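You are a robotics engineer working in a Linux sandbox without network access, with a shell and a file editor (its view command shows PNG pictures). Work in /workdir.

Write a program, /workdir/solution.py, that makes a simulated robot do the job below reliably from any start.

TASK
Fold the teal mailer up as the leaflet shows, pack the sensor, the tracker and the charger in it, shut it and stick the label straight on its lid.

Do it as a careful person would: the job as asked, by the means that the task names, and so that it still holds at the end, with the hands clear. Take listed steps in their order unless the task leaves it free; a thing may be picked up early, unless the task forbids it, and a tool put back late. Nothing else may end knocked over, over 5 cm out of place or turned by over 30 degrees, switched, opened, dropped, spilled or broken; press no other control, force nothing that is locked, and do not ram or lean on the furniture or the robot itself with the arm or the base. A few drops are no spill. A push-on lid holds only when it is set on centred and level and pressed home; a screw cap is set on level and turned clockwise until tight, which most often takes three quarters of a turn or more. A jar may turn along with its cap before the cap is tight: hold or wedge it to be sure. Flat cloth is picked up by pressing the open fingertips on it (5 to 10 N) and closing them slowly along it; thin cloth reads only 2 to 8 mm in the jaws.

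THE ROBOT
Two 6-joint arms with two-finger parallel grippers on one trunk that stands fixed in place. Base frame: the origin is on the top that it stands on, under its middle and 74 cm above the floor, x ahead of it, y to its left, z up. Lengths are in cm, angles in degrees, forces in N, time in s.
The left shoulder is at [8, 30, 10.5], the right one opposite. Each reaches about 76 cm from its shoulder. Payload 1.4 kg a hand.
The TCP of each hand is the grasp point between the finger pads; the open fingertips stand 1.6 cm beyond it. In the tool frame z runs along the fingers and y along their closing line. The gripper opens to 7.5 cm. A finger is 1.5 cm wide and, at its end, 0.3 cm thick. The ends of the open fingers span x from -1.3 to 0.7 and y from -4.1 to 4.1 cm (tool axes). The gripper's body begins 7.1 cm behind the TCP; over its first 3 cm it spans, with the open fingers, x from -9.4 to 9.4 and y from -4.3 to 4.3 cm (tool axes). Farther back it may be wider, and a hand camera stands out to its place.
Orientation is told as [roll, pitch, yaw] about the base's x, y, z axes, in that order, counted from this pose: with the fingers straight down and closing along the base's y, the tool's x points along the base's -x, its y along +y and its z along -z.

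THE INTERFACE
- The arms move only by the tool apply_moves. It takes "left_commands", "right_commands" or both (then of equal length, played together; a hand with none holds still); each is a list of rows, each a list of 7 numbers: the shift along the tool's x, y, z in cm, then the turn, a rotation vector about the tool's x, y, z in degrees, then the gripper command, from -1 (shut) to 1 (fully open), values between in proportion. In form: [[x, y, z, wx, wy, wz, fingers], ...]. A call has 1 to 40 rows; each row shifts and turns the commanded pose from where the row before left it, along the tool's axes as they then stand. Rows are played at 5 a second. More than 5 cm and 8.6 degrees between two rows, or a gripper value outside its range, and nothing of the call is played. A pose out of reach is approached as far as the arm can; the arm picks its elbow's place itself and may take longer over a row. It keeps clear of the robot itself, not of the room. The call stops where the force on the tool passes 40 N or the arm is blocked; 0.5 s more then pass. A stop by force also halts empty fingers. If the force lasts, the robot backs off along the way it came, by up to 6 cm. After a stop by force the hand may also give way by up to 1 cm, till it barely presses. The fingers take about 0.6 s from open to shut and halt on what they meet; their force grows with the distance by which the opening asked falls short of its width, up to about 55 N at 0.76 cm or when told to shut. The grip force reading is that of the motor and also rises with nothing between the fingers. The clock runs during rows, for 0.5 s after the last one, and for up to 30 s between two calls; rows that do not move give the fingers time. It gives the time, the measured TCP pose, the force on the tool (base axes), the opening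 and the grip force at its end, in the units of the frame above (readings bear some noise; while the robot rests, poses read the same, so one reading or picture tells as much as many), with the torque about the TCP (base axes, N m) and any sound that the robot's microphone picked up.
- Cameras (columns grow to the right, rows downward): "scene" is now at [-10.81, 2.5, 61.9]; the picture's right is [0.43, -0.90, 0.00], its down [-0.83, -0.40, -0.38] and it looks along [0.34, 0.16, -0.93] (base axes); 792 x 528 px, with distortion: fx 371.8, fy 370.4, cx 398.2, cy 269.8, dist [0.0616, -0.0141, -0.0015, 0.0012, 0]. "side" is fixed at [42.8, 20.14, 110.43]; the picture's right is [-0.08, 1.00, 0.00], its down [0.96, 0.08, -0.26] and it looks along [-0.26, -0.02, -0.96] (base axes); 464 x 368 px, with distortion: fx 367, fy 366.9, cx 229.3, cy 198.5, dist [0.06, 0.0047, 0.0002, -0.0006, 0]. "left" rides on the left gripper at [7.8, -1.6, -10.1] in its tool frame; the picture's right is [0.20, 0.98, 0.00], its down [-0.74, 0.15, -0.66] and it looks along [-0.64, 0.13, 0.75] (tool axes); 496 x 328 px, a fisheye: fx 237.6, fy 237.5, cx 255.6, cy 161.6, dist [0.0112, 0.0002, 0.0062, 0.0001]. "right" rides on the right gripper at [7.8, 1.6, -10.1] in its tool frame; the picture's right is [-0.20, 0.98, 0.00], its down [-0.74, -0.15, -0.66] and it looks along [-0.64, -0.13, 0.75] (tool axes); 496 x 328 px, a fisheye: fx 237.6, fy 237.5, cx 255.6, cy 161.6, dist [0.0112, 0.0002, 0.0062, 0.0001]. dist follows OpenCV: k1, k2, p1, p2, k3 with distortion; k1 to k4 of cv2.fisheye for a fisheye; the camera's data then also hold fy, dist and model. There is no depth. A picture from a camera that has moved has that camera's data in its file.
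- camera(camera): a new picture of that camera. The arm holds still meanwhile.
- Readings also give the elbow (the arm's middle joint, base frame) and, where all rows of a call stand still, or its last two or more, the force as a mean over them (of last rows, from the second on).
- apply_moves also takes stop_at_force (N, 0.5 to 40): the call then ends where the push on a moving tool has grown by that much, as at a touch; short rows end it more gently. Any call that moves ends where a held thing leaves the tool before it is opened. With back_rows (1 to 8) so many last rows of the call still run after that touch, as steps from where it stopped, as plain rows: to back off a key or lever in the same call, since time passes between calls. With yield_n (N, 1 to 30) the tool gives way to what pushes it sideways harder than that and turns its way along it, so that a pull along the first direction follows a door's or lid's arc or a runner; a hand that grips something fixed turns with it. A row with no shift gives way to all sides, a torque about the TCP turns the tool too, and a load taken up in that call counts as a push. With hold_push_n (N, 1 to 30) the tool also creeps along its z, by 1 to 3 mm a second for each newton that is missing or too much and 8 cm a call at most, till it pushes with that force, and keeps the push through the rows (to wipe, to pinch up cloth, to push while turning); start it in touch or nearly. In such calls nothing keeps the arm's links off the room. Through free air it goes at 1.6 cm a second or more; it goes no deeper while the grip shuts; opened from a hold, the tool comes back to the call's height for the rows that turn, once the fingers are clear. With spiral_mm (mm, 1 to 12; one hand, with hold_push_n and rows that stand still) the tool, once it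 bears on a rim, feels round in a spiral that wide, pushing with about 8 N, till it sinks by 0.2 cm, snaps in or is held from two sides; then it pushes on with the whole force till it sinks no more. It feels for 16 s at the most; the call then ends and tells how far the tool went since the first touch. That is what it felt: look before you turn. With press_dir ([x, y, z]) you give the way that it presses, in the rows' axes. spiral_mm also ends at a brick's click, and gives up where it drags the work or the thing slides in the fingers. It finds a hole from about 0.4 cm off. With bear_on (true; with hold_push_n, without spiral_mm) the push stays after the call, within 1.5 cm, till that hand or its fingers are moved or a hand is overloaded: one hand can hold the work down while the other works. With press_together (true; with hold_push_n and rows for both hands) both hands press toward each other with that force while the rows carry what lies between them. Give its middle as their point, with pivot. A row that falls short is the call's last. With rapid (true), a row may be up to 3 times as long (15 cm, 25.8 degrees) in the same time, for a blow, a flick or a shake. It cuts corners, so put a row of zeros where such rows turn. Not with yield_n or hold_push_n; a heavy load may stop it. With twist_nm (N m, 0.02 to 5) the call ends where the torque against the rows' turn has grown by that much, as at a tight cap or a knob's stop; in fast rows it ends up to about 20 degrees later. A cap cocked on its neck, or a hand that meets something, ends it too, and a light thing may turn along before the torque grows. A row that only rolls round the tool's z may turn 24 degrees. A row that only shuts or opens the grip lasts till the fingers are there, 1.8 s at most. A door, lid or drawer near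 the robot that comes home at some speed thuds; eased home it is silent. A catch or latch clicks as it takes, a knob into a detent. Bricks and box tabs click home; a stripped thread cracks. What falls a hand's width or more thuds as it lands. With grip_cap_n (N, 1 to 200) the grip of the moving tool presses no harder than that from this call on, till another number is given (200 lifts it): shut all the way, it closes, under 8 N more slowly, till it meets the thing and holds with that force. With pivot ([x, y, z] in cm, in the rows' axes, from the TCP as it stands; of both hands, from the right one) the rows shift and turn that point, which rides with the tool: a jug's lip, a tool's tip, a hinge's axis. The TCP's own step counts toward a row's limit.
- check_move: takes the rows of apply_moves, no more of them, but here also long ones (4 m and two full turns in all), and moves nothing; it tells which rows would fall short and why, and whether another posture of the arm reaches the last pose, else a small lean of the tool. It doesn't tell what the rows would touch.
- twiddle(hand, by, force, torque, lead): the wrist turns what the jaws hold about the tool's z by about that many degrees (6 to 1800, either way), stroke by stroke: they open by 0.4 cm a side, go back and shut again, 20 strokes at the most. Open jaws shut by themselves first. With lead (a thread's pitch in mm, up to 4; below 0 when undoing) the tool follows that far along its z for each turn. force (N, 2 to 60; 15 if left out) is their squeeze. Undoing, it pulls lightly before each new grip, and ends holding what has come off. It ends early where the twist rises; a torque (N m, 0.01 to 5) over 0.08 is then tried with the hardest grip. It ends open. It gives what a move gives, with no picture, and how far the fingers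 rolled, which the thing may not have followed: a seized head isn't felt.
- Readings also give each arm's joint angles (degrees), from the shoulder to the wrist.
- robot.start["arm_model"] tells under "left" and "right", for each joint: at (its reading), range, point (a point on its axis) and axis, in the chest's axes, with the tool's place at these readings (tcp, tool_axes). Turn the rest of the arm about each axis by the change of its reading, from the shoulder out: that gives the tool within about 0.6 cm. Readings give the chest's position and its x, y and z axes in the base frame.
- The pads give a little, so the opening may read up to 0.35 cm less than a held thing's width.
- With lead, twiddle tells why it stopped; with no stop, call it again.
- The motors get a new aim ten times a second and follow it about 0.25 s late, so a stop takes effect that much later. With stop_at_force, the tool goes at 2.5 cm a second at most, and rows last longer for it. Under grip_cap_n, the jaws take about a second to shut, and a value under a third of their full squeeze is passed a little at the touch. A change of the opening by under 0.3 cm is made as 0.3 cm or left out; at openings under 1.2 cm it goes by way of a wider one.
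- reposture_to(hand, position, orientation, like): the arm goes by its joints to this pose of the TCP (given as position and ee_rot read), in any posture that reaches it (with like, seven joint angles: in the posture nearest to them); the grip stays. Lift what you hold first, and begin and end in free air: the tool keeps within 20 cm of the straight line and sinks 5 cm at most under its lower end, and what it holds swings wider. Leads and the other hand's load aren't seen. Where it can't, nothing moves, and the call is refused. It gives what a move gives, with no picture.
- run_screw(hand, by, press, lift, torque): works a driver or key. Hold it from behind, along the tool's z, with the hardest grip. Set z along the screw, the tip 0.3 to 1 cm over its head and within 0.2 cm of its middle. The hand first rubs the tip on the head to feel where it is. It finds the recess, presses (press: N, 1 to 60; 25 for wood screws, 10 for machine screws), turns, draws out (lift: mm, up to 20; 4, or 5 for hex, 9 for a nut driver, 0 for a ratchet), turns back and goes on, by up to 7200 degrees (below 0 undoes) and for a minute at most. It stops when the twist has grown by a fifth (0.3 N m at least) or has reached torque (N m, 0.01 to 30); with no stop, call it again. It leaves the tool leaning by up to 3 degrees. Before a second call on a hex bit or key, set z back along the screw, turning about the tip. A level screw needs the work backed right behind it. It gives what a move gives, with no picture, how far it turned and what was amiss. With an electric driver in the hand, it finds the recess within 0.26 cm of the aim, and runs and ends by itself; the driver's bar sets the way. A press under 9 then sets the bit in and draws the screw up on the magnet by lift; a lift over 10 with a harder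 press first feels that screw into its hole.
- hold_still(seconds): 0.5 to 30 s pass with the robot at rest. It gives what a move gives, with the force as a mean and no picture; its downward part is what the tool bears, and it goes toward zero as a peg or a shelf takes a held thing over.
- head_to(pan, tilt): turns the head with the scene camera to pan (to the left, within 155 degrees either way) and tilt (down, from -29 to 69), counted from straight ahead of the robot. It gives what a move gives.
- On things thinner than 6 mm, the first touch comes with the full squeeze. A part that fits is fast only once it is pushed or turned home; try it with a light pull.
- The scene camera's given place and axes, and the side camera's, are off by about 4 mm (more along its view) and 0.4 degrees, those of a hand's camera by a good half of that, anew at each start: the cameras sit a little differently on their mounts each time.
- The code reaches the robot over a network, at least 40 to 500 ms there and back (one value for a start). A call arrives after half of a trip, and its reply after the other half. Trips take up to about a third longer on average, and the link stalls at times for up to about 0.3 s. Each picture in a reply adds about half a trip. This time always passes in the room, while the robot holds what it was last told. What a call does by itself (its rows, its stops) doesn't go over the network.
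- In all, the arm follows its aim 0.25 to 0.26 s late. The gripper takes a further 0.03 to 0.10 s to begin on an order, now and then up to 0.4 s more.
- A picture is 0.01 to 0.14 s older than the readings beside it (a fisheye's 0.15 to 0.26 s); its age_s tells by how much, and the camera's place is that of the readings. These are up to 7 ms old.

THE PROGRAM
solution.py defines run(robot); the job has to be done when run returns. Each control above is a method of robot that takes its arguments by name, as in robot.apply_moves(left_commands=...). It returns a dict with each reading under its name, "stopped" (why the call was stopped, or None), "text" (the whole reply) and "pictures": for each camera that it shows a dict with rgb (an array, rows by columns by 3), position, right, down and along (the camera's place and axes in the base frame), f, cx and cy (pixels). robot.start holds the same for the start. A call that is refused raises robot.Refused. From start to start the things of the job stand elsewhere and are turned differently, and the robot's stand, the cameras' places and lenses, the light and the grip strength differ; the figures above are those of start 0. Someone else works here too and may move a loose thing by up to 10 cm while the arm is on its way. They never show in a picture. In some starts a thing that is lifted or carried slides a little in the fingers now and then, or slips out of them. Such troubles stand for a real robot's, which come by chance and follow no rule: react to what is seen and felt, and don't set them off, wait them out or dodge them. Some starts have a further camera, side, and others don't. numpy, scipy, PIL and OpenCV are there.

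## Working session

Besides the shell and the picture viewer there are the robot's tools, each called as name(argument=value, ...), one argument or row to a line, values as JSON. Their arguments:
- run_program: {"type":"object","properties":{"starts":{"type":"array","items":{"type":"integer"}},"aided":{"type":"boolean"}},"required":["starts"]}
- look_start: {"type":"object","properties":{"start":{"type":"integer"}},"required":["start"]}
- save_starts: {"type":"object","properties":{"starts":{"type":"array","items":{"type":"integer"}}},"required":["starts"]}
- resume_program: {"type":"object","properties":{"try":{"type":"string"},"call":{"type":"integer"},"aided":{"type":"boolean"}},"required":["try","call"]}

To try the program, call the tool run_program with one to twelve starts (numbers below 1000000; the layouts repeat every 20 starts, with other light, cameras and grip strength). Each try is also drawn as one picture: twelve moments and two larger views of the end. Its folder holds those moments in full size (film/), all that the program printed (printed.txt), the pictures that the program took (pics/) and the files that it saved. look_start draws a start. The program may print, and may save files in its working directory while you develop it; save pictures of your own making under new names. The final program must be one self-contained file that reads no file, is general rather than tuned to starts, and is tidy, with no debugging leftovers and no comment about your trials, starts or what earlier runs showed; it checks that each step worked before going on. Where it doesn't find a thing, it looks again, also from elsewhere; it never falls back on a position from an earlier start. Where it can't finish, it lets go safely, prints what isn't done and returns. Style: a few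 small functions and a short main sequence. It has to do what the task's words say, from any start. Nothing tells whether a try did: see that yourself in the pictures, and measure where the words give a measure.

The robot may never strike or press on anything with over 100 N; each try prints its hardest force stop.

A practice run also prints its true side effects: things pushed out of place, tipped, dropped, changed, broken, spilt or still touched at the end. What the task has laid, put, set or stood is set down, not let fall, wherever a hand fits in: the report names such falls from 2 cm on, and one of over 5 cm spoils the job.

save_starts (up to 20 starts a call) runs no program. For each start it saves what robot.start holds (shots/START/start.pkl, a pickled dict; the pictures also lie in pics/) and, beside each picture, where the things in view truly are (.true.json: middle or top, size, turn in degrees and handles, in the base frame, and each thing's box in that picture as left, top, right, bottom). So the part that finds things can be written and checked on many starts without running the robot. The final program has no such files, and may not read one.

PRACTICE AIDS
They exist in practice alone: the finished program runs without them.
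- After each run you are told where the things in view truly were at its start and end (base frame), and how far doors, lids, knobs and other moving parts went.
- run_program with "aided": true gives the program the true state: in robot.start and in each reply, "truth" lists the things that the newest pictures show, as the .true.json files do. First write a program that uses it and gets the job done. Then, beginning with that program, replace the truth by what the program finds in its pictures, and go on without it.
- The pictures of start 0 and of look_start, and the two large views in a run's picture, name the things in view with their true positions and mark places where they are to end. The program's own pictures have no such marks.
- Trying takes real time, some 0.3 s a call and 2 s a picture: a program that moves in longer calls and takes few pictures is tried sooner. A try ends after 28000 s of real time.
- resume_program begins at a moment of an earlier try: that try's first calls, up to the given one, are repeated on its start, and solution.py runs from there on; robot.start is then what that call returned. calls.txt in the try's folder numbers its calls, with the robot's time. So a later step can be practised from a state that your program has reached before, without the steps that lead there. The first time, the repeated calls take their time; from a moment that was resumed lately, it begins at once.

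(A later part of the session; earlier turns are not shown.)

```bash
cd /workdir/dev; cat see.py fold.py find.py
```

```text
from core import *

HALF_OUTLINE = [(11.93, 0), (11.93, 9.48), (11.75, 9.6), (11.7, 12.2), (10.25, 14.6), (5.65, 14.6), (5.65, 16.12),
                (5.35, 16.3), (5.05, 23.0), (-5.05, 23.0), (-5.35, 16.3), (-5.65, 16.12), (-5.65, 14.6),
                (-10.25, 14.6), (-11.7, 12.2), (-11.75, 9.6), (-11.95, 8.9), (-12.3, 9.6), (-13.0, 11.0),
                (-14.6, 12.6), (-16.9, 14.1), (-20.4, 14.1), (-22.2, 8.8), (-23.0, 8.65), (-23.0, 8.3),
                (-26.6, 8.3), (-27.6, 8.0), (-28.35, 7.3), (-28.65, 6.3), (-28.65, 0)]


class View:
    """A picture with its lens and its place; axes holds right, down and along as columns."""

    def __init__(self, picture):
        self.rgb = picture["rgb"]
        self.place = np.array(picture["position"], float)
        self.axes = np.array([picture["right"], picture["down"], picture["along"]], float).T
        self.K = np.array([[picture["f"], 0, picture["cx"]], [0, picture["fy"], picture["cy"]], [0, 0, 1]])
        self.dist, self.fisheye = np.array(picture["dist"], float), picture["model"] == "fisheye"

    def project(self, points):
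        x, y, z = np.moveaxis((np.asarray(points, float) - self.place) @ self.axes, -1, 0)
        k = self.dist
        if self.fisheye:
            r = np.hypot(x, y) + 1e-9
            t = np.minimum(np.arctan2(r, z), 1.7)
            scale = t * (1 + k[0] * t ** 2 + k[1] * t ** 4 + k[2] * t ** 6 + k[3] * t ** 8) / r
            u, v = x * scale, y * scale
        else:
            x, y = x / np.maximum(z, 1e-3), y / np.maximum(z, 1e-3)
            r = np.minimum(x * x + y * y, 2.5)
            scale = 1 + k[0] * r + k[1] * r ** 2 + k[4] * r ** 3
            u = x * scale + 2 * k[2] * x * y + k[3] * (r + 2 * x * x)
            v = y * scale + k[2] * (r + 2 * y * y) + 2 * k[3] * x * y
        return np.stack([self.K[0, 0] * u + self.K[0, 2], self.K[1, 1] * v + self.K[1, 2]], -1)

    def rays(self, pixels):
        """Directions in the camera's own axes."""
        undo = cv2.fisheye.undistortPoints if self.fisheye else cv2.undistortPoints
        flat = undo(np.asarray(pixels, float).reshape(-1, 1, 2), self.K, self.dist).reshape(-1, 2)
        rays = np.c_[flat, np.ones(len(flat))]
        return rays / np.linalg.norm(rays, axis=1, keepdims=True)

    def plan(self, xs, ys, z):
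        """The picture as seen from above on the level z, with x down the rows."""
        grid = np.stack([*np.meshgrid(xs, ys, indexing="ij"), np.full((len(xs), len(ys)), z)], -1)
        at = self.project(grid).astype(np.float32)
        return cv2.remap(self.rgb, at[..., 0], at[..., 1], cv2.INTER_CUBIC)


def tealness(rgb):
    r, g, b = np.moveaxis(cv2.GaussianBlur(rgb.astype(np.float32), (0, 0), 0.7), -1, 0)
    return np.minimum(g, b + 0.15 * g) - r


def card_border(view):
    """Pixels where the teal card ends against something that is not the dark robot."""
    teal, level = tealness(view.rgb), view.rgb.max(2).astype(np.float32)
    sure = cv2.morphologyEx(((teal > 0.25 * level) & (teal > 14)).astype(np.uint8), cv2.MORPH_OPEN, np.ones((3, 3)))
    count, labels, stats, _ = cv2.connectedComponentsWithStats(sure)
    big = np.isin(labels, 1 + np.nonzero(stats[1:, 4] > 0.2 * stats[1:, 4].max(initial=1))[0]).astype(np.uint8)
    contours = cv2.findContours(big, cv2.RETR_EXTERNAL, cv2.CHAIN_APPROX_NONE)[0]
    pixels = np.vstack([np.zeros((0, 2))] + [c[::3, 0] for c in contours])
    slope = np.gradient(cv2.GaussianBlur(big.astype(np.float32), (0, 0), 2))
    out = -np.stack([map_coordinates(s, pixels.T[::-1], order=1) for s in slope[::-1]], -1)
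    out /= np.linalg.norm(out, axis=1, keepdims=True) + 1e-9
    offsets = np.arange(-4, 6.01, 0.5)
    line = (pixels[:, None] + offsets[:, None] * out[:, None]).T[::-1]
    profile, light = (map_coordinates(image, line, order=1, cval=np.nan).T for image in (teal, level))
    inner, outer = profile[:, :2].mean(1), profile[:, -3:].mean(1)
    share = np.clip((profile - outer[:, None]) / (inner - outer + 1e-9)[:, None], 0, 1)
    good = (outer < 0.3 * inner) & (light[:, -3:].mean(1) > 0.55 * light[:, :2].mean(1))
    return (pixels + out * (offsets[0] - 0.25 + 0.5 * share.sum(1))[:, None])[good]


def outline_field():
    """Signed distance to the flat blank's outline, 20 cells a centimetre, from u = -40 and v = 0."""
    inside = np.zeros((1300, 700), np.uint8)
    corners = (np.array(HALF_OUTLINE)[:, ::-1] + [0, 40]) * 20
    cv2.fillPoly(inside, [np.round(corners * 16).astype(np.int32)], 1, shift=4)
    out, within = (cv2.distanceTransform(mask, cv2.DIST_L2, 0) for mask in (1 - inside, inside))
    return cv2.GaussianBlur((out - within + inside - 0.5).astype(float) / 20, (0, 0), 1)


OUTLINE = outline_field()


def off_outline(place, axes, rays, pose):
    """By what angle each ray misses the outline of the flat blank that lies at pose (x, y, yaw)."""
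    rays = rays @ axes.T
    reach = (0.25 - place[2]) / np.minimum(rays[:, 2], -0.05)
    u, v, _ = ((place + rays * reach[:, None] - [pose[0], pose[1], 0]) @ turn(Z, pose[2])).T
    miss = map_coordinates(OUTLINE, [(u + 40) * 20, np.abs(v) * 20], order=1, mode="nearest")
    return miss / reach * np.sqrt(np.maximum(-rays[:, 2], 0.05))


def find_flat(view):
    """Pose of the flat blank by search over the table."""
    rays = view.rays(card_border(view))
    down = rays @ view.axes.T
    spots = view.place + down * (-view.place[2] / down[:, 2:])
    rays = rays[spots[:, 0] > -12]
    if len(rays) < 60:
        return None
    middle = np.median(spots[spots[:, 0] > -12], 0)
    fits = [least_squares(lambda pose: off_outline(view.place, view.axes, rays, pose) * 60,
                          [*(middle + turn(Z, yaw) @ [4, 0, 0])[:2], yaw], loss="cauchy", f_scale=0.7, x_scale=[1, 1, 3])
            for yaw in range(-75, 76, 15)]
    best = min(fits, key=lambda fit: fit.cost)
    return best.x if np.mean(np.abs(best.fun) < 0.5) > 0.5 else None


def robust_fit(misses, first, spread, widths, trust=0.2):
    """Gauss-Newton steps that heed only misses of about each width, and keep near the first guess."""
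    x = np.array(first, float)
    for width in widths:
        miss = misses(x)
        slopes = np.stack([(misses(x + step) - miss) * 500 for step in np.diag(spread) / 500], 1)
        weights = trust / min(width, 2 * widths[-1]) ** 2 / (1 + (miss / width) ** 2) ** 2
        normal = slopes.T @ (slopes * weights[:, None]) + np.eye(len(x))
        x -= spread * np.linalg.solve(normal, slopes.T @ (weights * miss) + (x - first) / spread)
    return x


def shifted(place, axes, error):
    return place + axes @ error[:3], axes @ spin(np.radians(error[3:]))


def adjust(arm, errors):
    """Take on an arm's errors: joint zeros, camera mount and what is left of its base's shift."""
    arm.zero, arm.mount = np.radians(errors[:6]), errors[6:12]
    (p0, R0, _), (p, R, _) = arm.forward(arm.home), arm.forward(arm.home + arm.zero)
    arm.base = errors[12:] + (p0 - R0 @ TIP) - (p - R @ TIP)


def hand_camera(arm, view, q):
    """Where a hand's camera truly was when the joints read q."""
    (p0, R0, _), (p, R, _) = arm.forward(q), arm.forward(q + arm.zero + arm.sag(q))
    return shifted(p + arm.base + R @ R0.T @ (view.place - p0), R @ R0.T @ view.axes, arm.mount)


def calibrate(arms, scene, shots, pose):
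    """Fit the errors of both arms and of the scene camera to pictures of the flat blank."""
    rays = [view.rays(card_border(view)) for view in [scene] + [view for _, view, _ in shots]]
    spread = np.r_[[9.0] * 3, [0.35] * 6, ([0.3] * 3 + [3.0] * 3 + [0.2] * 6 + [0.2] * 3) * 2]

    def misses(x):
        for arm, errors in zip(arms, x[9:].reshape(2, -1)):
            adjust(arm, errors)
        cameras = [shifted(scene.place, scene.axes, x[3:9])] + [hand_camera(*shot) for shot in shots]
        return np.concatenate([off_outline(*camera, r, x[:3]) for camera, r in zip(cameras, rays)])

    x = robust_fit(misses, np.r_[pose, np.zeros(36)], spread, np.geomspace(0.07, 0.003, 24))
    return x, misses(x)


def find_edge(view):
    """How far ahead the grey table ends above the brown floor."""
    xs = np.arange(28, 41, 0.05)
    plan = view.plan(xs, np.arange(-30, 22, 0.4), 0)
    r, _, b = np.moveaxis(cv2.GaussianBlur(plan.astype(np.float32), (1, 0), 0, sigmaY=3), -1, 0)
    fall = -np.gradient(b, axis=0) * (tealness(plan).max(0) < 14) * (r[-30:].mean(0) > 1.3 * b[-30:].mean(0))
    return float(np.median(xs[fall.argmax(0)][fall.max(0) > 0.6 * fall.max()]))
from core import *


def wrapped(degrees, period=360):
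    return (degrees + period / 2) % period - period / 2


class Frame:
    """A thing's axes on the table: u to its front, v to the side that is worked on (the left if side is 1), z up."""

    def __init__(self, x, y, yaw, side=1):
        self.x, self.y, self.yaw, self.side = x, y, yaw, side
        self.axes = turn(Z, yaw) * [1, side, 1]

    def on(self, side):
        return Frame(self.x, self.y, self.yaw, side)

    def at(self, p):
        return self.axes @ p + [self.x, self.y, 0]

    def local(self, p):
        return self.axes.T @ (p - self.at((0, 0, 0)))

    def differs(self, other, distance, degrees):
        return np.hypot(self.x - other.x, self.y - other.y) > distance or abs(wrapped(self.yaw - other.yaw)) > degrees

    def aim(self, p, R, gap=0.0, force=(0, 0, 0), finger=None):
        """An aim told in this frame; with finger, p is the tip of the finger that lies that way."""
        if finger is not None:
            p = p - np.sign(R[:, 1] @ finger) * R[:, 1] * gap / 2
        return Aim(self.at(p), self.axes @ R * [1, self.side, 1], gap, self.axes @ force)


def way(heading, dip):
    """A direction by its heading and its angle below the level."""
    heading, dip = np.radians([heading, dip])
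    return np.array([np.cos(heading) * np.cos(dip), np.sin(heading) * np.cos(dip), -np.sin(dip)])


HALF_PANELS = {
    "outer": ("floor", [(5.65, 9.82), (5.65, 16.12), (-5.65, 16.12), (-5.65, 9.82)]),
    "top": ("outer", [(5.5, 16.12), (5.35, 16.8), (-5.35, 16.8), (-5.5, 16.12)]),
    "inner": ("top", [(5.35, 16.8), (5.05, 23.0), (-5.05, 23.0), (-5.35, 16.8)]),
    "front ear": ("front", [(11.75, 9.48), (11.7, 12.2), (10.25, 14.6), (5.9, 14.6), (5.9, 9.48)]),
    "back ear": ("back", [(-5.9, 9.48), (-5.9, 14.6), (-10.25, 14.6), (-11.7, 12.2), (-11.75, 9.48)]),
    "wing": ("lid", [(-11.95, 8.65), (-12.3, 9.6), (-13, 11), (-14.6, 12.6), (-16.9, 14.1), (-20.4, 14.1), (-22.25, 8.65)])}
PANELS = {
    "floor": (None, [(5.65, 9.82), (-5.65, 9.82), (-5.65, -9.82), (5.65, -9.82)]),
    "front": ("floor", [(5.65, -9.48), (11.93, -9.48), (11.93, -1.3), (11.0, 0), (11.93, 1.3), (11.93, 9.48), (5.65, 9.48)]),
    "back": ("floor", [(-5.65, 9.48), (-11.95, 9.48), (-11.95, -9.48), (-5.65, -9.48)]),
    "lid": ("back", [(-11.95, 8.65), (-23, 8.65), (-23, -8.65), (-11.95, -8.65)]),
    "tuck": ("lid", [(-23, 8.3), (-26.6, 8.3), (-27.6, 8), (-28.35, 7.3), (-28.65, 6.3),
                     (-28.65, -6.3), (-28.35, -7.3), (-27.6, -8), (-26.6, -8.3), (-23, -8.3)]),
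    **{(name, side): ((parent, side) if parent in HALF_PANELS else parent, [(u, v * side) for u, v in outline[::side]])
       for side in (1, -1) for name, (parent, outline) in HALF_PANELS.items()}}


def panels(box, folds):
    """Corners and normal of each panel, with every crease folded up by its angle in folds."""
    placed, shapes = {None: (box.on(1).axes, box.at((0, 0, 0)))}, {}
    for name, (parent, outline) in PANELS.items():
        (R, t), corners = placed[parent], np.c_[outline, np.full(len(outline), 0.15)]
        fold = turn(corners[0] - corners[-1], folds.get(name, 0))
        R, t = placed[name] = R @ fold, t + R @ (corners[0] - fold @ corners[0])
        shapes[name] = corners @ R.T + t, R[:, 2]
    return shapes


def surface(box, folds):
    """Points along the edges of all panels and across them."""
    edges = [(a, b, corners.mean(0)) for corners, _ in panels(box, folds).values() for a, b in zip(corners, np.roll(corners, 1, 0))]
    return np.vstack([middle + share * (np.linspace(a, b, int(share * np.linalg.norm(a - b) / 1.5) + 2) - middle)
                      for a, b, middle in edges for share in (1, 0.7, 0.4, 0.1)])
from see import *
from fold import *


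class Plan:
    """A picture laid on a level and seen from above: rows run along x, columns along y."""

    def __init__(self, view, middle, reach, level=0.0, cell=0.2):
        offsets = np.arange(-reach, reach, cell)
        self.eye, self.level, self.cell, self.corner = view.place, level, cell, np.array(middle[:2]) - reach
        self.rgb = view.plan(middle[0] + offsets, middle[1] + offsets, level).astype(np.float32)
        self.heed = cv2.erode(np.float32(self.rgb.max(2) > 0), np.ones((5, 5)))
        grey = view.rgb[np.ptp(view.rgb, axis=2) < 0.12 * view.rgb.max(2)]
        self.table = np.median(grey[grey.max(1) > 0.75 * np.percentile(grey.max(1), 80)], 0)

    def cells(self, points):
        flat = self.eye + (points - self.eye) * (self.level - self.eye[2]) / (points[:, 2:] - self.eye[2])
        return (flat[:, :2] - self.corner)[:, ::-1] / self.cell

    def hide(self, centres, radii):
        """Leave out what these balls cover."""
        for at, centre, radius in zip(self.cells(centres), centres, radii):
            drop, far = self.eye[2] - centre[2], np.linalg.norm(centre - self.eye)
            if drop > 5 and far > 18:
                size = radius * (self.eye[2] - self.level) / drop * np.sqrt(far / drop)
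                cv2.circle(self.heed, np.round(at).astype(int), int(size / self.cell), 0, -1)

    def hide_dark(self):
        """Leave out the dark grey of the hands."""
        soft = cv2.GaussianBlur(self.rgb, (0, 0), 1)
        dark = (soft.max(2) < 0.6 * self.table.max()) & (np.ptp(soft, axis=2) < 0.25 * soft.max(2))
        self.heed *= 1 - cv2.dilate(cv2.erode(np.float32(dark), np.ones((3, 3))), np.ones((7, 7)))

    def paint(self, faces):
        canvas = np.zeros(np.multiply(self.heed.shape, 3), np.uint8)
        points = np.round((self.cells(np.vstack([corners for corners, _ in faces])) * 3 + 1) * 16).astype(np.int32)
        for outline, (_, shade) in zip(np.split(points, np.cumsum([len(corners) for corners, _ in faces])), faces):
            cv2.fillPoly(canvas, [outline], 255 * shade, shift=4)
        return cv2.resize(canvas, self.heed.shape, interpolation=cv2.INTER_AREA) / np.float32(255)

    def misfit(self, seen, faces, blur):
        """Where the faces differ from what is seen, blurred over so many centimetres."""
        coarse = max(1, int(blur / self.cell))
        miss = cv2.resize((self.paint(faces) - seen) * self.heed, None, fx=1 / coarse, fy=1 / coarse, interpolation=cv2.INTER_AREA)
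        return cv2.GaussianBlur(miss, (0, 0), blur / self.cell / coarse).ravel() * coarse * self.cell

    def cost(self, seen, faces, blur=0.2):
        return np.sum(self.misfit(seen, faces, blur) ** 2)

    def fit(self, seen, faces, first, steps, blurs):
        """Vary a model's values until its faces cover what is seen; those that do not show stay as they were."""
        x = first = np.array(first, float)
        for turn_by, blur in enumerate(blurs):
            def misses(x):
                return np.r_[self.misfit(seen, faces(x), blur), 0.06 * (x - first) / steps]

            miss, nudges = misses(x), np.diag(steps) * (-1) ** turn_by
            slopes = np.stack([misses(x + nudge) - miss for nudge in nudges], 1)
            move = np.linalg.solve(slopes.T @ slopes + 0.005 * np.eye(len(x)), slopes.T @ miss) @ nudges
            x = min((x - share * move for share in (1, 0.4, 0)), key=lambda x: np.sum(misses(x) ** 2))
        return x


def mailer_faces(box, folds, eye):
    """Teal faces and bare cut edges of the mailer, the farthest panel first."""
    faces = []
    shapes = sorted(panels(box, folds).items(), key=lambda item: item[1][0][:, 2].mean() - 0.3 * np.linalg.norm(item[1][0].mean(0) - eye))
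    for name, (corners, normal) in shapes:
        near, far = (corners + k * np.sign(normal @ (eye - corners[0])) * normal for k in (0.13, -0.13))
        faces.append((far, 1))
        faces += [(np.array([near[k], near[k + 1], far[k + 1], far[k]]), 0) for k in CUT[name]]
        faces.append((near, 1))
    return faces


def cut_edges(name):
    outline, hinges = PANELS[name][1], [np.add(child[0], child[-1]) / 2 for parent, child in PANELS.values() if parent == name]
    return [k for k in range(len(outline) - 1) if all(np.linalg.norm(np.add(outline[k], outline[k + 1]) / 2 - hinge) > 0.1 for hinge in hinges)]


CUT = {name: cut_edges(name) for name in PANELS}


def teal_share(rgb):
    teal = tealness(rgb) / (cv2.GaussianBlur(rgb.max(2), (0, 0), 0.7) + 10)
    return np.clip((teal / np.median(teal[teal > 0.25]) - 0.15) / 0.7, 0, 1)


def find_mailer(plan, box, folds, loose):
    """Pose of the mailer and angles of its loose creases, starting from what they should be, or None."""
    seen, steps = teal_share(plan.rgb), np.r_[0.2, 0.2, 1, np.full(len(loose), 3)]
    first = np.r_[box.x, box.y, box.yaw, [folds[name] for name in loose]]

    def faces(x):
        return mailer_faces(Frame(*x[:3]), {**folds, **dict(zip(loose, x[3:]))}, plan.eye)

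    def wrong(x):
        return plan.cost(np.maximum(seen, cv2.erode(plan.paint(faces(x)), np.ones((9, 9)))), faces(x), 0.4)

    def centred(yaw):
        x = np.r_[first[:2], yaw, first[3:]]
        there, here = (np.argwhere(mask * plan.heed > 0.5).mean(0) for mask in (seen, plan.paint(faces(x))))
        return np.r_[x[:2] + (there - here) * plan.cell, x[2:]]

    def refolded(x):
        for k, name in [*enumerate(loose, 3)] * 2:
            angles = [x[k], *range(-80 if name == "lid" or "ear" in name[0] else 0, 125, 8)]
            x = min((np.r_[x[:k], angle, x[k + 1:]] for angle in angles), key=lambda x: plan.cost(seen, faces(x), 0.4) + 0.02 * abs(x[k] - first[k]))
        return x

    if np.sum(seen * plan.heed) * plan.cell ** 2 < 60:
        return None
    fits = []
    for guess in (lambda: first, lambda: refolded(first),
                  lambda: min(map(centred, box.yaw + np.arange(-110, 111, 10)), key=lambda x: plan.cost(seen, faces(x), 1.0)),
                  lambda: refolded(min(fits, key=wrong))):
        fits.append(plan.fit(seen, faces, guess(), steps, (1.5, 1, 1, 0.6, 0.6, 0.4, 0.4, 0.3, 0.3, 0.2, 0.2, 0.2)))
        if wrong(fits[-1]) < 2.5:
            break
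    x = min(fits, key=wrong)
    plan.dbg = [round(float(wrong(x)), 1) for x in fits], seen, plan.paint(faces(x))  # DEV
    return (Frame(*x[:3]), dict(zip(loose, x[3:]))) if wrong(x) < 40 else None


SIZES = {"sensor": (7.0, 4.5, 1.8), "tracker": (6.2, 4.0, 1.7), "charger": (6.6, 4.4, 1.8), "label": (8.5, 6.0, 0.0)}
CORNERS = np.array([(1, 1, 0), (-1, 1, 0), (-1, -1, 0), (1, -1, 0)]) / 2


def likeness(name, plan):
    """How orange, black or white each cell is, in units of the table's brightness, with print filled in."""
    rgb = plan.rgb / plan.table
    tone = {"tracker": rgb[..., 0] - rgb[..., 2], "charger": -rgb.max(2) - np.ptp(rgb, axis=2)}.get(name, rgb.min(2))
    size = int(1.0 / plan.cell) | 1
    return cv2.morphologyEx(np.float32(tone), cv2.MORPH_CLOSE, cv2.getStructuringElement(cv2.MORPH_ELLIPSE, (size, size)))


def best_oblong(plan, tone, size):
    """Place and heading of the oblong that stands out best on all four sides, and the tones in and around it."""
    offsets = np.arange(-int(7.5 / plan.cell), int(7.5 / plan.cell) + 1) * plan.cell
    grid, best = np.stack(np.meshgrid(offsets, offsets, indexing="ij"), -1), (-np.inf,)
    inland = cv2.erode(np.ones_like(tone), np.ones((int(11 / plan.cell),) * 2), borderValue=0) * plan.heed
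    for yaw in range(0, 180, 10):
        local = grid @ turn(Z, yaw)[:2, :2]
        beyond = np.abs(local) - np.array(size[:2]) / 2
        inside, around = [], []
        for axis, sign in ((0, 1), (0, -1), (1, 1), (1, -1)):
            side = (beyond[..., 1 - axis] < -0.3) & (sign * local[..., axis] > 0)
            for means, middle in ((inside, -0.55), (around, 1.3)):
                strip = np.float32(side & (np.abs(beyond[..., axis] - middle) < 0.4))
                means.append(cv2.filter2D(tone, -1, strip / strip.sum()))
        inside, around = np.sort(inside, 0), np.sort(around, 0)
        score = (inside[:2].mean(0) - around[2:].mean(0)) * inland
        at = np.unravel_index(score.argmax(), score.shape)
        best = max(best, (score[at], *(plan.corner + np.multiply(at, plan.cell)), yaw, inside[2][at], around[2][at]))
    return best


def find_thing(name, plan):
    """Pose of a thing whose top lies on the plan's level, or None if nothing there is like it."""
    tone, size = likeness(name, plan), SIZES[name]
    contrast, x, y, yaw, inside, around = best_oblong(plan, tone, size)

    def faces(pose):
        top = CORNERS * size @ turn(Z, -pose[2]) + (pose[0], pose[1], plan.level)
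        foot = top - 0.85 * size[2] * Z * (name != "sensor")
        return [(np.array([top[k - 1], top[k], foot[k], foot[k - 1]]), 1) for k in range(4)] + [(top, 1)]

    near = cv2.dilate(plan.paint(faces((x, y, yaw))), np.ones((int(2.4 / plan.cell),) * 2))
    seen = np.clip((tone - around) / max(inside - around, 0.01) * 2 - 0.5, 0, 1) * near
    outlines = cv2.findContours(np.uint8(seen > 0.7), cv2.RETR_EXTERNAL, cv2.CHAIN_APPROX_SIMPLE)[0]
    seen = cv2.drawContours(np.float32(seen), outlines, -1, 1, -1)
    pose = plan.fit(seen, faces, (x, y, yaw), (0.15, 0.15, 3), (0.8, 0.5, 0.3, 0.3, 0.2, 0.2))
    plan.dbg = (contrast, inside, around, plan.cost(seen, faces(pose)), seen, plan.paint(faces(pose)))  # DEV
    return Frame(*pose) if contrast > 0.2 and plan.cost(seen, faces(pose)) < 3.5 else None


def find_held_label(plan, tip, yaw, slope):
    """How far the label reaches behind the fingertips, its shift to their left and its heading, or None."""
    seen = np.clip(likeness("label", plan) * 3 - 1.3, 0, 1)

    def faces(x):
        return [(tip + (CORNERS * SIZES["label"] + (x[0] - 4.25, x[1], 0)) @ (turn(Z, x[2]) @ turn(Y, -x[3])).T, 1)]

    x = plan.fit(seen, faces, (1.4, 0, yaw, slope + 6), (0.2, 0.2, 2, 1), (1.5, 1, 0.6, 0.4, 0.3, 0.2, 0.2))
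    near = cv2.dilate(plan.paint(faces(x)), np.ones((9, 9)))
    plan.dbg = x, plan.cost(seen * near, faces(x)), seen, plan.paint(faces(x))  # DEV
    return x[:3] if plan.cost(seen * near, faces(x)) < 8 else None
```

```bash
cd /workdir/dev; cat job.py steps.py
```

```text
from find import *

SURVEY = [(((25, 19, 11), (-85, 25, 0)), ((25, 2, 11), (90, 25, 0))),
          (((35, 17, 7), (-100, 30, -10)), ((34, 0, 8), (105, 35, 20))),
          (((36, 14, 10), (-120, 20, 15)), ((37, -2, 12), (125, 25, 0))),
          (((22, 22, 10), (-75, 5, 0)), ((15, 3, 12), (90, 20, -10)))]


class Job(Rig):
    """The robot with its eyes, and what it knows of the table and the mailer."""

    def __init__(self, robot):
        super().__init__(robot)
        self.scene_error, self.edge, self.box, self.feeder = np.zeros(6), None, None, np.zeros((0, 3))
        self.folds, self.captive = {}, set()

    def obstacles(self):
        return np.vstack([super().obstacles(), self.feeder, *([surface(self.box, self.folds)] if self.box else [])])

    def picture(self, name):
        return View(self.robot.camera(camera=name)["pictures"][name])

    def view(self, arm=None):
        """A new picture from the head or from a hand, with the camera's true place."""
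        view = self.picture(arm.name if arm else "scene")
        view.place, view.axes = hand_camera(arm, view, arm.q) if arm else shifted(view.place, view.axes, self.scene_error)
        return view

    def plan(self, middle, reach, level=0.0, arm=None):
        plan = Plan(self.view(arm), middle, reach, level, 0.15 if arm else 0.2)
        for balls in (self.left.body(), self.right.body(), (np.linspace(*MAST, 20)[:8], np.full(8, 3.5))):
            plan.hide(*balls)
        return plan

    def glimpse(self, loose):
        plan = self.plan((self.box.x, self.box.y), 36)
        plan.hide_dark()
        found = find_mailer(plan, self.box, self.folds, loose)
        self.compare(found, plan, loose)  # DEV
        return found

    def look(self):
        """Find where the mailer lies and how its loose creases stand."""
        for pan in (0, 15, -15):
            if pan:
                self.aside()
                self.note(self.robot.head_to(pan=pan, tilt=66))
            found = self.glimpse([name for name in self.folds if name not in self.captive])
            if pan:
                self.note(self.robot.head_to(pan=0, tilt=69))
            if found:
                self.box, self.folds = found[0], {**self.folds, **found[1]}
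                return
        raise Stuck("the mailer is not to be seen")

    def hover(self, aims):
        """Swing the hands to these aims over the mailer, and make sure that it still lies there."""
        self.travel(aims)
        found = self.glimpse([])
        if found and self.box.differs(found[0], 1.8, 10):
            raise Stuck("the mailer has been moved")

    def find(self, name):
        """Search the table for a thing: from the head, then from over the table with a hand."""
        middle, level, arm = ((10, 50), 7.5, self.left) if name == "label" else ((17, -8), SIZES[name][2], self.right)
        for spot in (None, (24, 16), (14, 14), (30, 32)):
            if spot:
                self.travel({arm: Aim((spot[0], spot[1] * arm.side + 22 * (arm.side > 0), 19), hand(60, 30), OPEN)}, rest=2)
            thing = find_thing(name, self.plan(middle, 26 if name == "label" else 38, level, spot and arm))
            self.compare_thing(name, thing, spot and arm)  # DEV
            if thing:
                return thing
        raise Stuck(f"the {name} is not to be seen")

    def insist(self, act, done, failure, tries=3):
        """Act, clear the hands and look, until the outcome is as it should be."""
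        for _ in range(tries):
            try:
                act()
            except Stuck as why:
                print(f"Starting this step again: {why}.")
                self.let_go()
                failed = True
            else:
                failed = False
            self.aside()
            self.look()
            if not failed and done():
                return
        raise Stuck(failure)


def first_reached(arm, choices, room=0.7):
    for path in choices:
        if arm.reaches(path, room):
            return path
    raise Stuck(f"the {arm.name} hand cannot reach its place")


def survey(job):
    """Learn the errors of arms and cameras from the flat blank, and find the table's edge."""
    job.note(job.robot.head_to(pan=0, tilt=69))
    for _ in range(3):
        scene, shots = job.picture("scene"), []
        pose = find_flat(scene)
        if pose is None:
            job.aside()
            continue
        for pair in SURVEY:
            job.move({arm: Aim(p, hand(*angles), OPEN) for arm, (p, angles) in zip(job.arms, pair)}, rest=2)
            shots += [(arm, job.picture(arm.name), arm.q) for arm in job.arms]
        job.aside()
        fit, misses = calibrate(job.arms, scene, shots, pose)
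        for arm in job.arms:
            arm.resync()
        job.scene_error, job.box = fit[3:9], Frame(*fit[:3])
        job.look()
        print(fit[:9], fit[9:15], fit[24:30], np.mean(np.abs(misses) < 0.008))  # DEV
        if not job.box.differs(Frame(*fit[:3]), 0.6, 2) and np.mean(np.abs(misses) < 0.008) > 0.5:
            job.edge = find_edge(job.view())
            return
    raise Stuck("the flat mailer could not be made out")
from job import *

PLOUGH = [(-32, 6, -1, 33, 20), (-28, 6, -1.5, 33, 20), (-27, 6, 0, 32, 20), (-25.5, 5.5, 4, 20, 25), (-23, 5, 9, 10, 30), (-21, 5, 11, 8, 30),
          (-18, 4, 12.5, 8, 30), (-16, 4, 12, 8, 30), (-14.5, 4, 9.5, 8, 30), (-12.5, 4, 5.5, 12, 25), (-10.5, 3, 3, 18, 20)]
ROLL = [(4.3, 20.5, 1, 38), (3.5, 19, 4.5, 42), (2, 16.5, 7.5, 52), (1, 13, 9.3, 65), (-0.3, 10, 9.3, 80), (-0.7, 7.5, 8.5, 90, 2),
        (-0.7, 5.8, 7.8, 90, 5), (-0.7, 5, 6.5, 90, 7.5), (-0.7, 5, 4.8, 90, 7.5),
        (-1, 5.6, 3.3, 90, 6), (-1, 7, 2.2, 90, 3.6)]
RAKE = [(-11.2, 17.5, 9, OPEN), (-11.2, 11.8, 3, OPEN), (-8.5, 11.8, 3, OPEN), (-6, 12.4, 3.5, 4)]
CREEP = 11


def close_on_card(job, arm, path):
    job.move({arm: path}, 8, rest=3)
    print('    pinch', arm.gap)  # DEV
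    if not 0.08 < arm.gap < 1:
        raise Stuck("the card is not between the fingers")


def pinch(job, arm, grip, gap, come):
    """Come in to this grip on a sheet of card and close on it."""
    job.hover({arm: grip.but(by=come, gap=gap)})
    job.move({arm: grip.but(gap=gap)}, 10, rest=1)
    job.settle([arm], 0.3, 2)
    close_on_card(job, arm, [grip])


def drag(job, arm, press, shift):
    """Press on what lies under this aim and slide it along."""
    push = 2.5 * unit(shift) - 6 * Z
    job.move({arm: [press.but(by=1.5 * Z), press, press.but(force=-6 * Z), press.but(force=push), press.but(by=shift, force=push)]}, 6, rest=1)
    show(job, arm)  # DEV
    job.lift(arm)


def slide_to_edge(job):
    """Slide the flat blank until its front wall juts out over the table's edge."""
    def wanted():
        box = job.box
        return np.array([job.edge - 7 + 0.06 * abs(box.yaw) - box.x, 14 + 0.15 * max(box.yaw, 0) - box.y, 0])

    def slide():
        arm, shift = job.right, wanted() * min(1.65, 16 / np.linalg.norm(wanted()))
        ahead = Aim(job.box.at((-5, 0, 0.3)) + 4 * unit(shift), hand(70, 15), 4.5)
        above, press, _ = first_reached(arm, ([aim.but(by=6 * Z), aim, aim.but(by=shift)] for y in (0, 3, 6, 9) for aim in [ahead.but(by=-y * Y)]), 2)
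        job.hover({arm: above})
        drag(job, arm, press, shift)
        job.box = Frame(*(job.box.at((0, 0, 0)) + 0.6 * shift)[:2], job.box.yaw)

    def there():
        return abs(wanted()[0]) < 1 and abs(wanted()[1]) < 4

    if not there():
        job.insist(slide, there, "the blank would not slide to the table's edge", tries=5)


def carry(job, stations):
    """Pinch the front wall and carry the mailer through as many of these stations as one grip allows."""
    def on_wall(box, v, R, lift):
        return box.aim((5.65, v, 3.0 + lift), R)

    def progress(arm, v, R):
        aims = [on_wall(job.box, v, R, 5)] + [on_wall(station, v, R, lift) for station in stations]
        return next((k for k, aim in enumerate(aims) if not arm.reaches([aim])), len(aims)) - 1

    lift = 3.0 if len(stations) > 3 else 1.0
    arms = [job.left if stations[-1].yaw > 0 else job.right] if job.captive else [job.right, job.left]
    grips = [(arm, v, hand(heading, tilt)) for v in (0, 3, -3) for tilt in (10, 0, 20, -10, -20, 30) for heading in (90, -90) for arm in arms]
    count, (arm, v, R) = max(((progress(*grip), grip) for grip in grips), key=lambda choice: choice[0])
    if count < 1:
        raise Stuck("no hand can carry the mailer on")
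    print('grip', arm.name, v, R[:, 2], count, len(stations))  # DEV
    pinch(job, arm, on_wall(job.box, v, R, 0), 4, 6 * Z)
    job.move({arm: [on_wall(station, v, R, lift) for station in [job.box] + stations[:count]]}, 10)
    job.box = stations[count - 1]
    job.move({arm: on_wall(job.box, v, R, 0.6)}, 5, rest=1)
    job.settle([arm], 0.25, 2)
    job.move({arm: on_wall(job.box, v, R, 0)}, 3, rest=1)
    show(job, arm)  # DEV
    job.lift(arm, by=6, gap=4)


def place_box(job, setback, y, yaw, slack=1.0):
    """Bring the mailer to this pose, its middle setback from the table's edge; a flat lid is swung wide of the arm's foot."""
    goal = Frame(job.edge - setback, y, yaw)

    def move_on():
        by = wrapped(yaw - job.box.yaw)
        wide = 0 if "lid" in job.folds else 4 * min(1, abs(by) / 100)
        carry(job, [Frame(job.box.x + t * (goal.x - job.box.x) + wide * np.sin(np.pi * t), job.box.y + t * (y - job.box.y), job.box.yaw + t * by)
                    for t in np.linspace(0, 1, int(abs(by) / 18) + 2)[1:]])

    def there():
        return abs(job.box.x - goal.x) < slack and not job.box.differs(goal, 2 * slack, 5 * slack)

    if not there():
        job.insist(move_on, there, "the mailer could not be put in place", tries=5)


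def overbend(job, arm, box, hinge, aims, angle):
    """Push a wall through these aims, ever harder, until it leans in by the angle, and hold it there while the card gives."""
    drift = np.zeros(3)
    trace = []  # DEV
    for aim in aims:
        drift = job.guide(arm, [aim], drift=drift)
        u, _, z = box.local(arm.pose()[0]) - (hinge, 0, 0.6)
        trace += [f"{np.degrees(np.arctan2(z, u * np.sign(hinge))):.0f}/{np.hypot(u, z):.1f}"]  # DEV
        if np.degrees(np.arctan2(z, u * np.sign(hinge))) > angle:
            break
    job.wait(CREEP)
    print('    arc', *trace); local(job, box, arm)  # DEV


def raise_front(job):
    """Hold the floor down and push the front wall far past upright, so that it springs back to upright."""
    slide_to_edge(job)
    side = 1 if job.box.yaw > 1 else -1
    box, (pusher, holder) = job.box.on(side), job.arms[::side]

    def arc(angle, push=0, radius=4.5, off=0.5, inward=0):
        out, up, firm = way(0, -angle), way(0, -angle - 90), np.clip((angle - 105) / 25, 0, 1)
        return box.aim((5.65, 3, 0.3) + radius * out - off * up, hand(-90, 45 - 13 * firm, -25 - 7 * firm), force=push * up - inward * out)

    hold, = first_reached(holder, ([box.aim((-6, -1, 0.3), hand(90 + by, 35), OPEN)] for by in (0, 15, 30)))
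    job.hover({holder: hold.but(by=7 * Z), pusher: arc(0, 0, 8.8, -7)})
    job.move({holder: hold.but(by=2 * Z), pusher: arc(0, 0, 8.8, -2)})
    job.move({holder: [hold, hold.but(force=-20 * Z)], pusher: arc(-10, 0, 8.3)}, 8)
    job.folds.update({"front": 90, ("front ear", 1): -25, ("front ear", -1): -25})
    job.move({pusher: arc(-13, 0, 4.8)}, 7, rest=2)
    local(job, box, pusher)  # DEV
    job.move({pusher: [arc(0, 1, 4.8, inward=1), arc(15, 3, 4.8, inward=1), arc(30, 3), arc(45, 3), arc(60, 3)]}, 7)
    local(job, box, pusher)  # DEV
    knots = [(70, 3), (85, 3), (100, 3.5), (112, 4), (124, 5), (133, 8), (140, 12)] + [(146, push) for push in (15, 17, 19, 21, 23)]
    overbend(job, pusher, box, 5.65, [arc(angle, push, off=0.35) for angle, push in knots], 148)
    job.move({pusher: [arc(135, 5), arc(120, 2), arc(105, 1), arc(90), arc(70)]}, 8)
    job.lift(pusher, holder, by=6)


def raise_back(job):
    """Hold the floor down, plough in under the lid and push the back wall far past upright."""
    place_box(job, 4.5, -2, -100)
    box, (pusher, holder) = job.box, job.arms

    def plough(u, v, z, dip, heading, force=(0, 0, 0)):
        return box.aim((u, v, z), pointing(way(heading, dip), -Y), force=force)

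    def arc(angle, push, dip, off=0.5):
        out, up = way(180, -angle), way(180, -angle - 90)
        return plough(*((-5.65, 1, 0.15) + 5.4 * out - off * up), dip, 5, push * up)

    hold, behind = box.aim((2.4, -1, 0.3), pointing(way(180, 79), -Y)), [plough(-26, 3, 5, 35, 15), plough(-16, 3, 5, 35, 5)]
    flat = job.folds.get("back", 0) < 55
    job.hover({holder: hold.but(by=10 * Z), pusher: plough(-33, 6, 5, 33, 20)})
    job.move({holder: [hold.but(by=2 * Z), hold, hold.but(force=-22 * Z)]}, 8)
    job.folds.update({"back": 88, "lid": -40, ("back ear", 1): -35, ("back ear", -1): -35})
    job.move({pusher: [plough(*knot) for knot in PLOUGH] if flat else behind}, 8)
    knots = [(35, 1, 20), (45, 2, 22), (60, 3, 25), (80, 4, 28), (100, 5, 31), (120, 6, 34), (135, 10, 35, 0.3), (146, 15, 35, 0.3)]
    knots += [(155, push, 35, 0.3) for push in (18, 20, 22, 23, 24, 24)]
    overbend(job, pusher, box, -5.65, [arc(*knot) for knot in knots[0 if flat else 3:]], 166)
    job.move({pusher: [arc(130, 4, 35), arc(105, 1, 35), arc(85, 0, 35)] + behind[::-1]}, 8)
    job.lift(holder)


def raise_walls(job):
    job.insist(lambda: raise_front(job), lambda: job.folds["front"] > 83, "the front wall does not stand", tries=5)
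    job.insist(lambda: raise_back(job), lambda: job.folds["back"] > 85, "the back wall does not stand", tries=4)


def crease(job, arm, grip, angles):
    """Turn a pinched flap from the first angle to the second, hold it while the card gives, and ease it back to the third."""
    job.move({arm: [grip(angle) for angle in np.linspace(angles[0], angles[1], 9)]}, 8)
    show(job, arm); truth(job)  # DEV
    job.wait(CREEP)
    job.move({arm: [grip(angle) for angle in np.linspace(angles[1], angles[2], 5)]}, 8, rest=1)


def fold_ear(job, box, arm, end):
    """Pinch the front (end 1) or back (end -1) ear and turn it in; a back ear is first raked out from under the lid."""
    def grip(angle, gap=0.0):
        heading = 90 + end * angle
        R = hand(heading - 180, 22) if end > 0 else hand(heading, 6)
        return box.aim((end * 5.65, 9.48, 4.2) + 3.4 * way(heading, 0), R, gap)

    name = ("front ear" if end > 0 else "back ear", box.side)
    start = max(job.folds[name], -30 if end > 0 else 25)
    path = [grip(start, 5.5).but(by=5 * Z), grip(start, 5.5)]
    if job.folds[name] < 25 and end < 0:
        path = [box.aim(p, hand(90, -30), gap, finger=-X) for *p, gap in RAKE]
    job.travel({arm: path[0]})
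    job.move({arm: path[1]}, rest=1)
    close_on_card(job, arm, path[2:] + [grip(start, 2.5), grip(start)])
    job.folds[name] = 90
    crease(job, arm, grip, (start, 157, 95))
    job.lift(arm, by=5, gap=3.5)


def fold_ears(job):
    place_box(job, 2.3, 0, 0)
    for side in (1, -1):
        def unfolded():
            return [end for end, name in ((-1, "back ear"), (1, "front ear")) if job.folds[name, side] < 78]

        def fold_both():
            place_box(job, 2.3, 0, 0, slack=1.7)
            box, (worker, holder) = job.box.on(side), job.arms[::side]
            hold = box.aim((-1, -16, 0.3), hand(90, 35), 5)
            job.hover({holder: hold.but(by=6 * Z)})
            job.move({holder: [hold, hold.but(force=-14 * Z)]}, 8)
            for end in unfolded():
                fold_ear(job, box, worker, end)
            job.lift(holder)

        job.insist(fold_both, lambda: not unfolded(), "an ear does not stay in")


def roll_side(job, side):
    """Lift a side flap from below, lay it over the ears and squeeze its tabs into the floor."""
    juts_out = job.box.on(side).at((4, 23, 0))[0] > job.edge + 0.2
    place_box(job, 2, 0, -2 * side, slack=1.6 if juts_out else 0.6)
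    box, (worker, holder) = job.box.on(side), job.arms[::side]

    def at(u, v, z, dip, gap=0.0):
        return box.aim((u, v, z), pointing(way(-90, dip), -X), gap, finger=-Y)

    hold, rolled = box.aim((-0.5, -4.5, 0.3), pointing(way(90, 68), -Y), 4), job.folds.get(("top", side), 0) > 60
    job.hover({holder: hold.but(by=10 * Z), worker: at(-0.7, 5, 10, 90, OPEN) if rolled else at(4.8, 27, 6, 50)})
    job.move({holder: [hold.but(by=2 * Z), hold, hold.but(force=-14 * Z)]}, 8)
    job.folds.update({("outer", side): 90, ("top", side): 88, ("inner", side): 92})
    if not rolled:
        job.move({worker: at(4.8, 26, 1, 42)})
        job.settle([worker])
        job.move({worker: [at(4.8, 25.5, -2.2, 38), at(4.8, 21, -2.2, 38)]}, 8)
    drift = job.guide(worker, [at(*knot) for knot in ROLL[7 if rolled else 0:]], 6)
    job.move({holder: hold.but(force=-6 * Z)})
    seated = False
    for height, gap in ((2.8, 0.88), (4.4, 0.8), (2.6, 0.78), (4.4, 0.94), (2.8, 0.85), (3.6, 0.72)):
        height, gap = (4.6, 0.94) if seated else (height, gap)
        grip = at(0, 8.6, height, 90, 1.8).but(by=drift * Z)
        job.move({worker: grip}, 4, rest=1)
        job.move({worker: [grip.but(gap=gap)] * 4 + [grip.but(by=-0.5 * Z, gap=gap), grip.but(by=-1.5 * Z, gap=gap, force=-22 * Z)]}, 2, rest=2)
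        local(job, box, worker); truth(job)  # DEV
        job.move({worker: grip.but(p=worker.pose()[0], gap=gap)})
        job.move({worker: worker.aim.but(gap=1.8)}, rest=1)
        if seated:
            break
        seated = job.clicks >= 2
    job.lift(worker, gap=3)
    job.lift(holder)


def roll_sides(job):
    for side in (1, -1):
        job.clicks = 0
        job.insist(lambda: roll_side(job, side), lambda: job.clicks >= 2 and job.folds["outer", side] > 80, "a side wall has not locked")
        square = {**{(name, side): 90 for name in HALF_PANELS if name != "wing"}, "front": 90, "back": 90}
        job.folds.update(square)
        job.captive.update(square)
```

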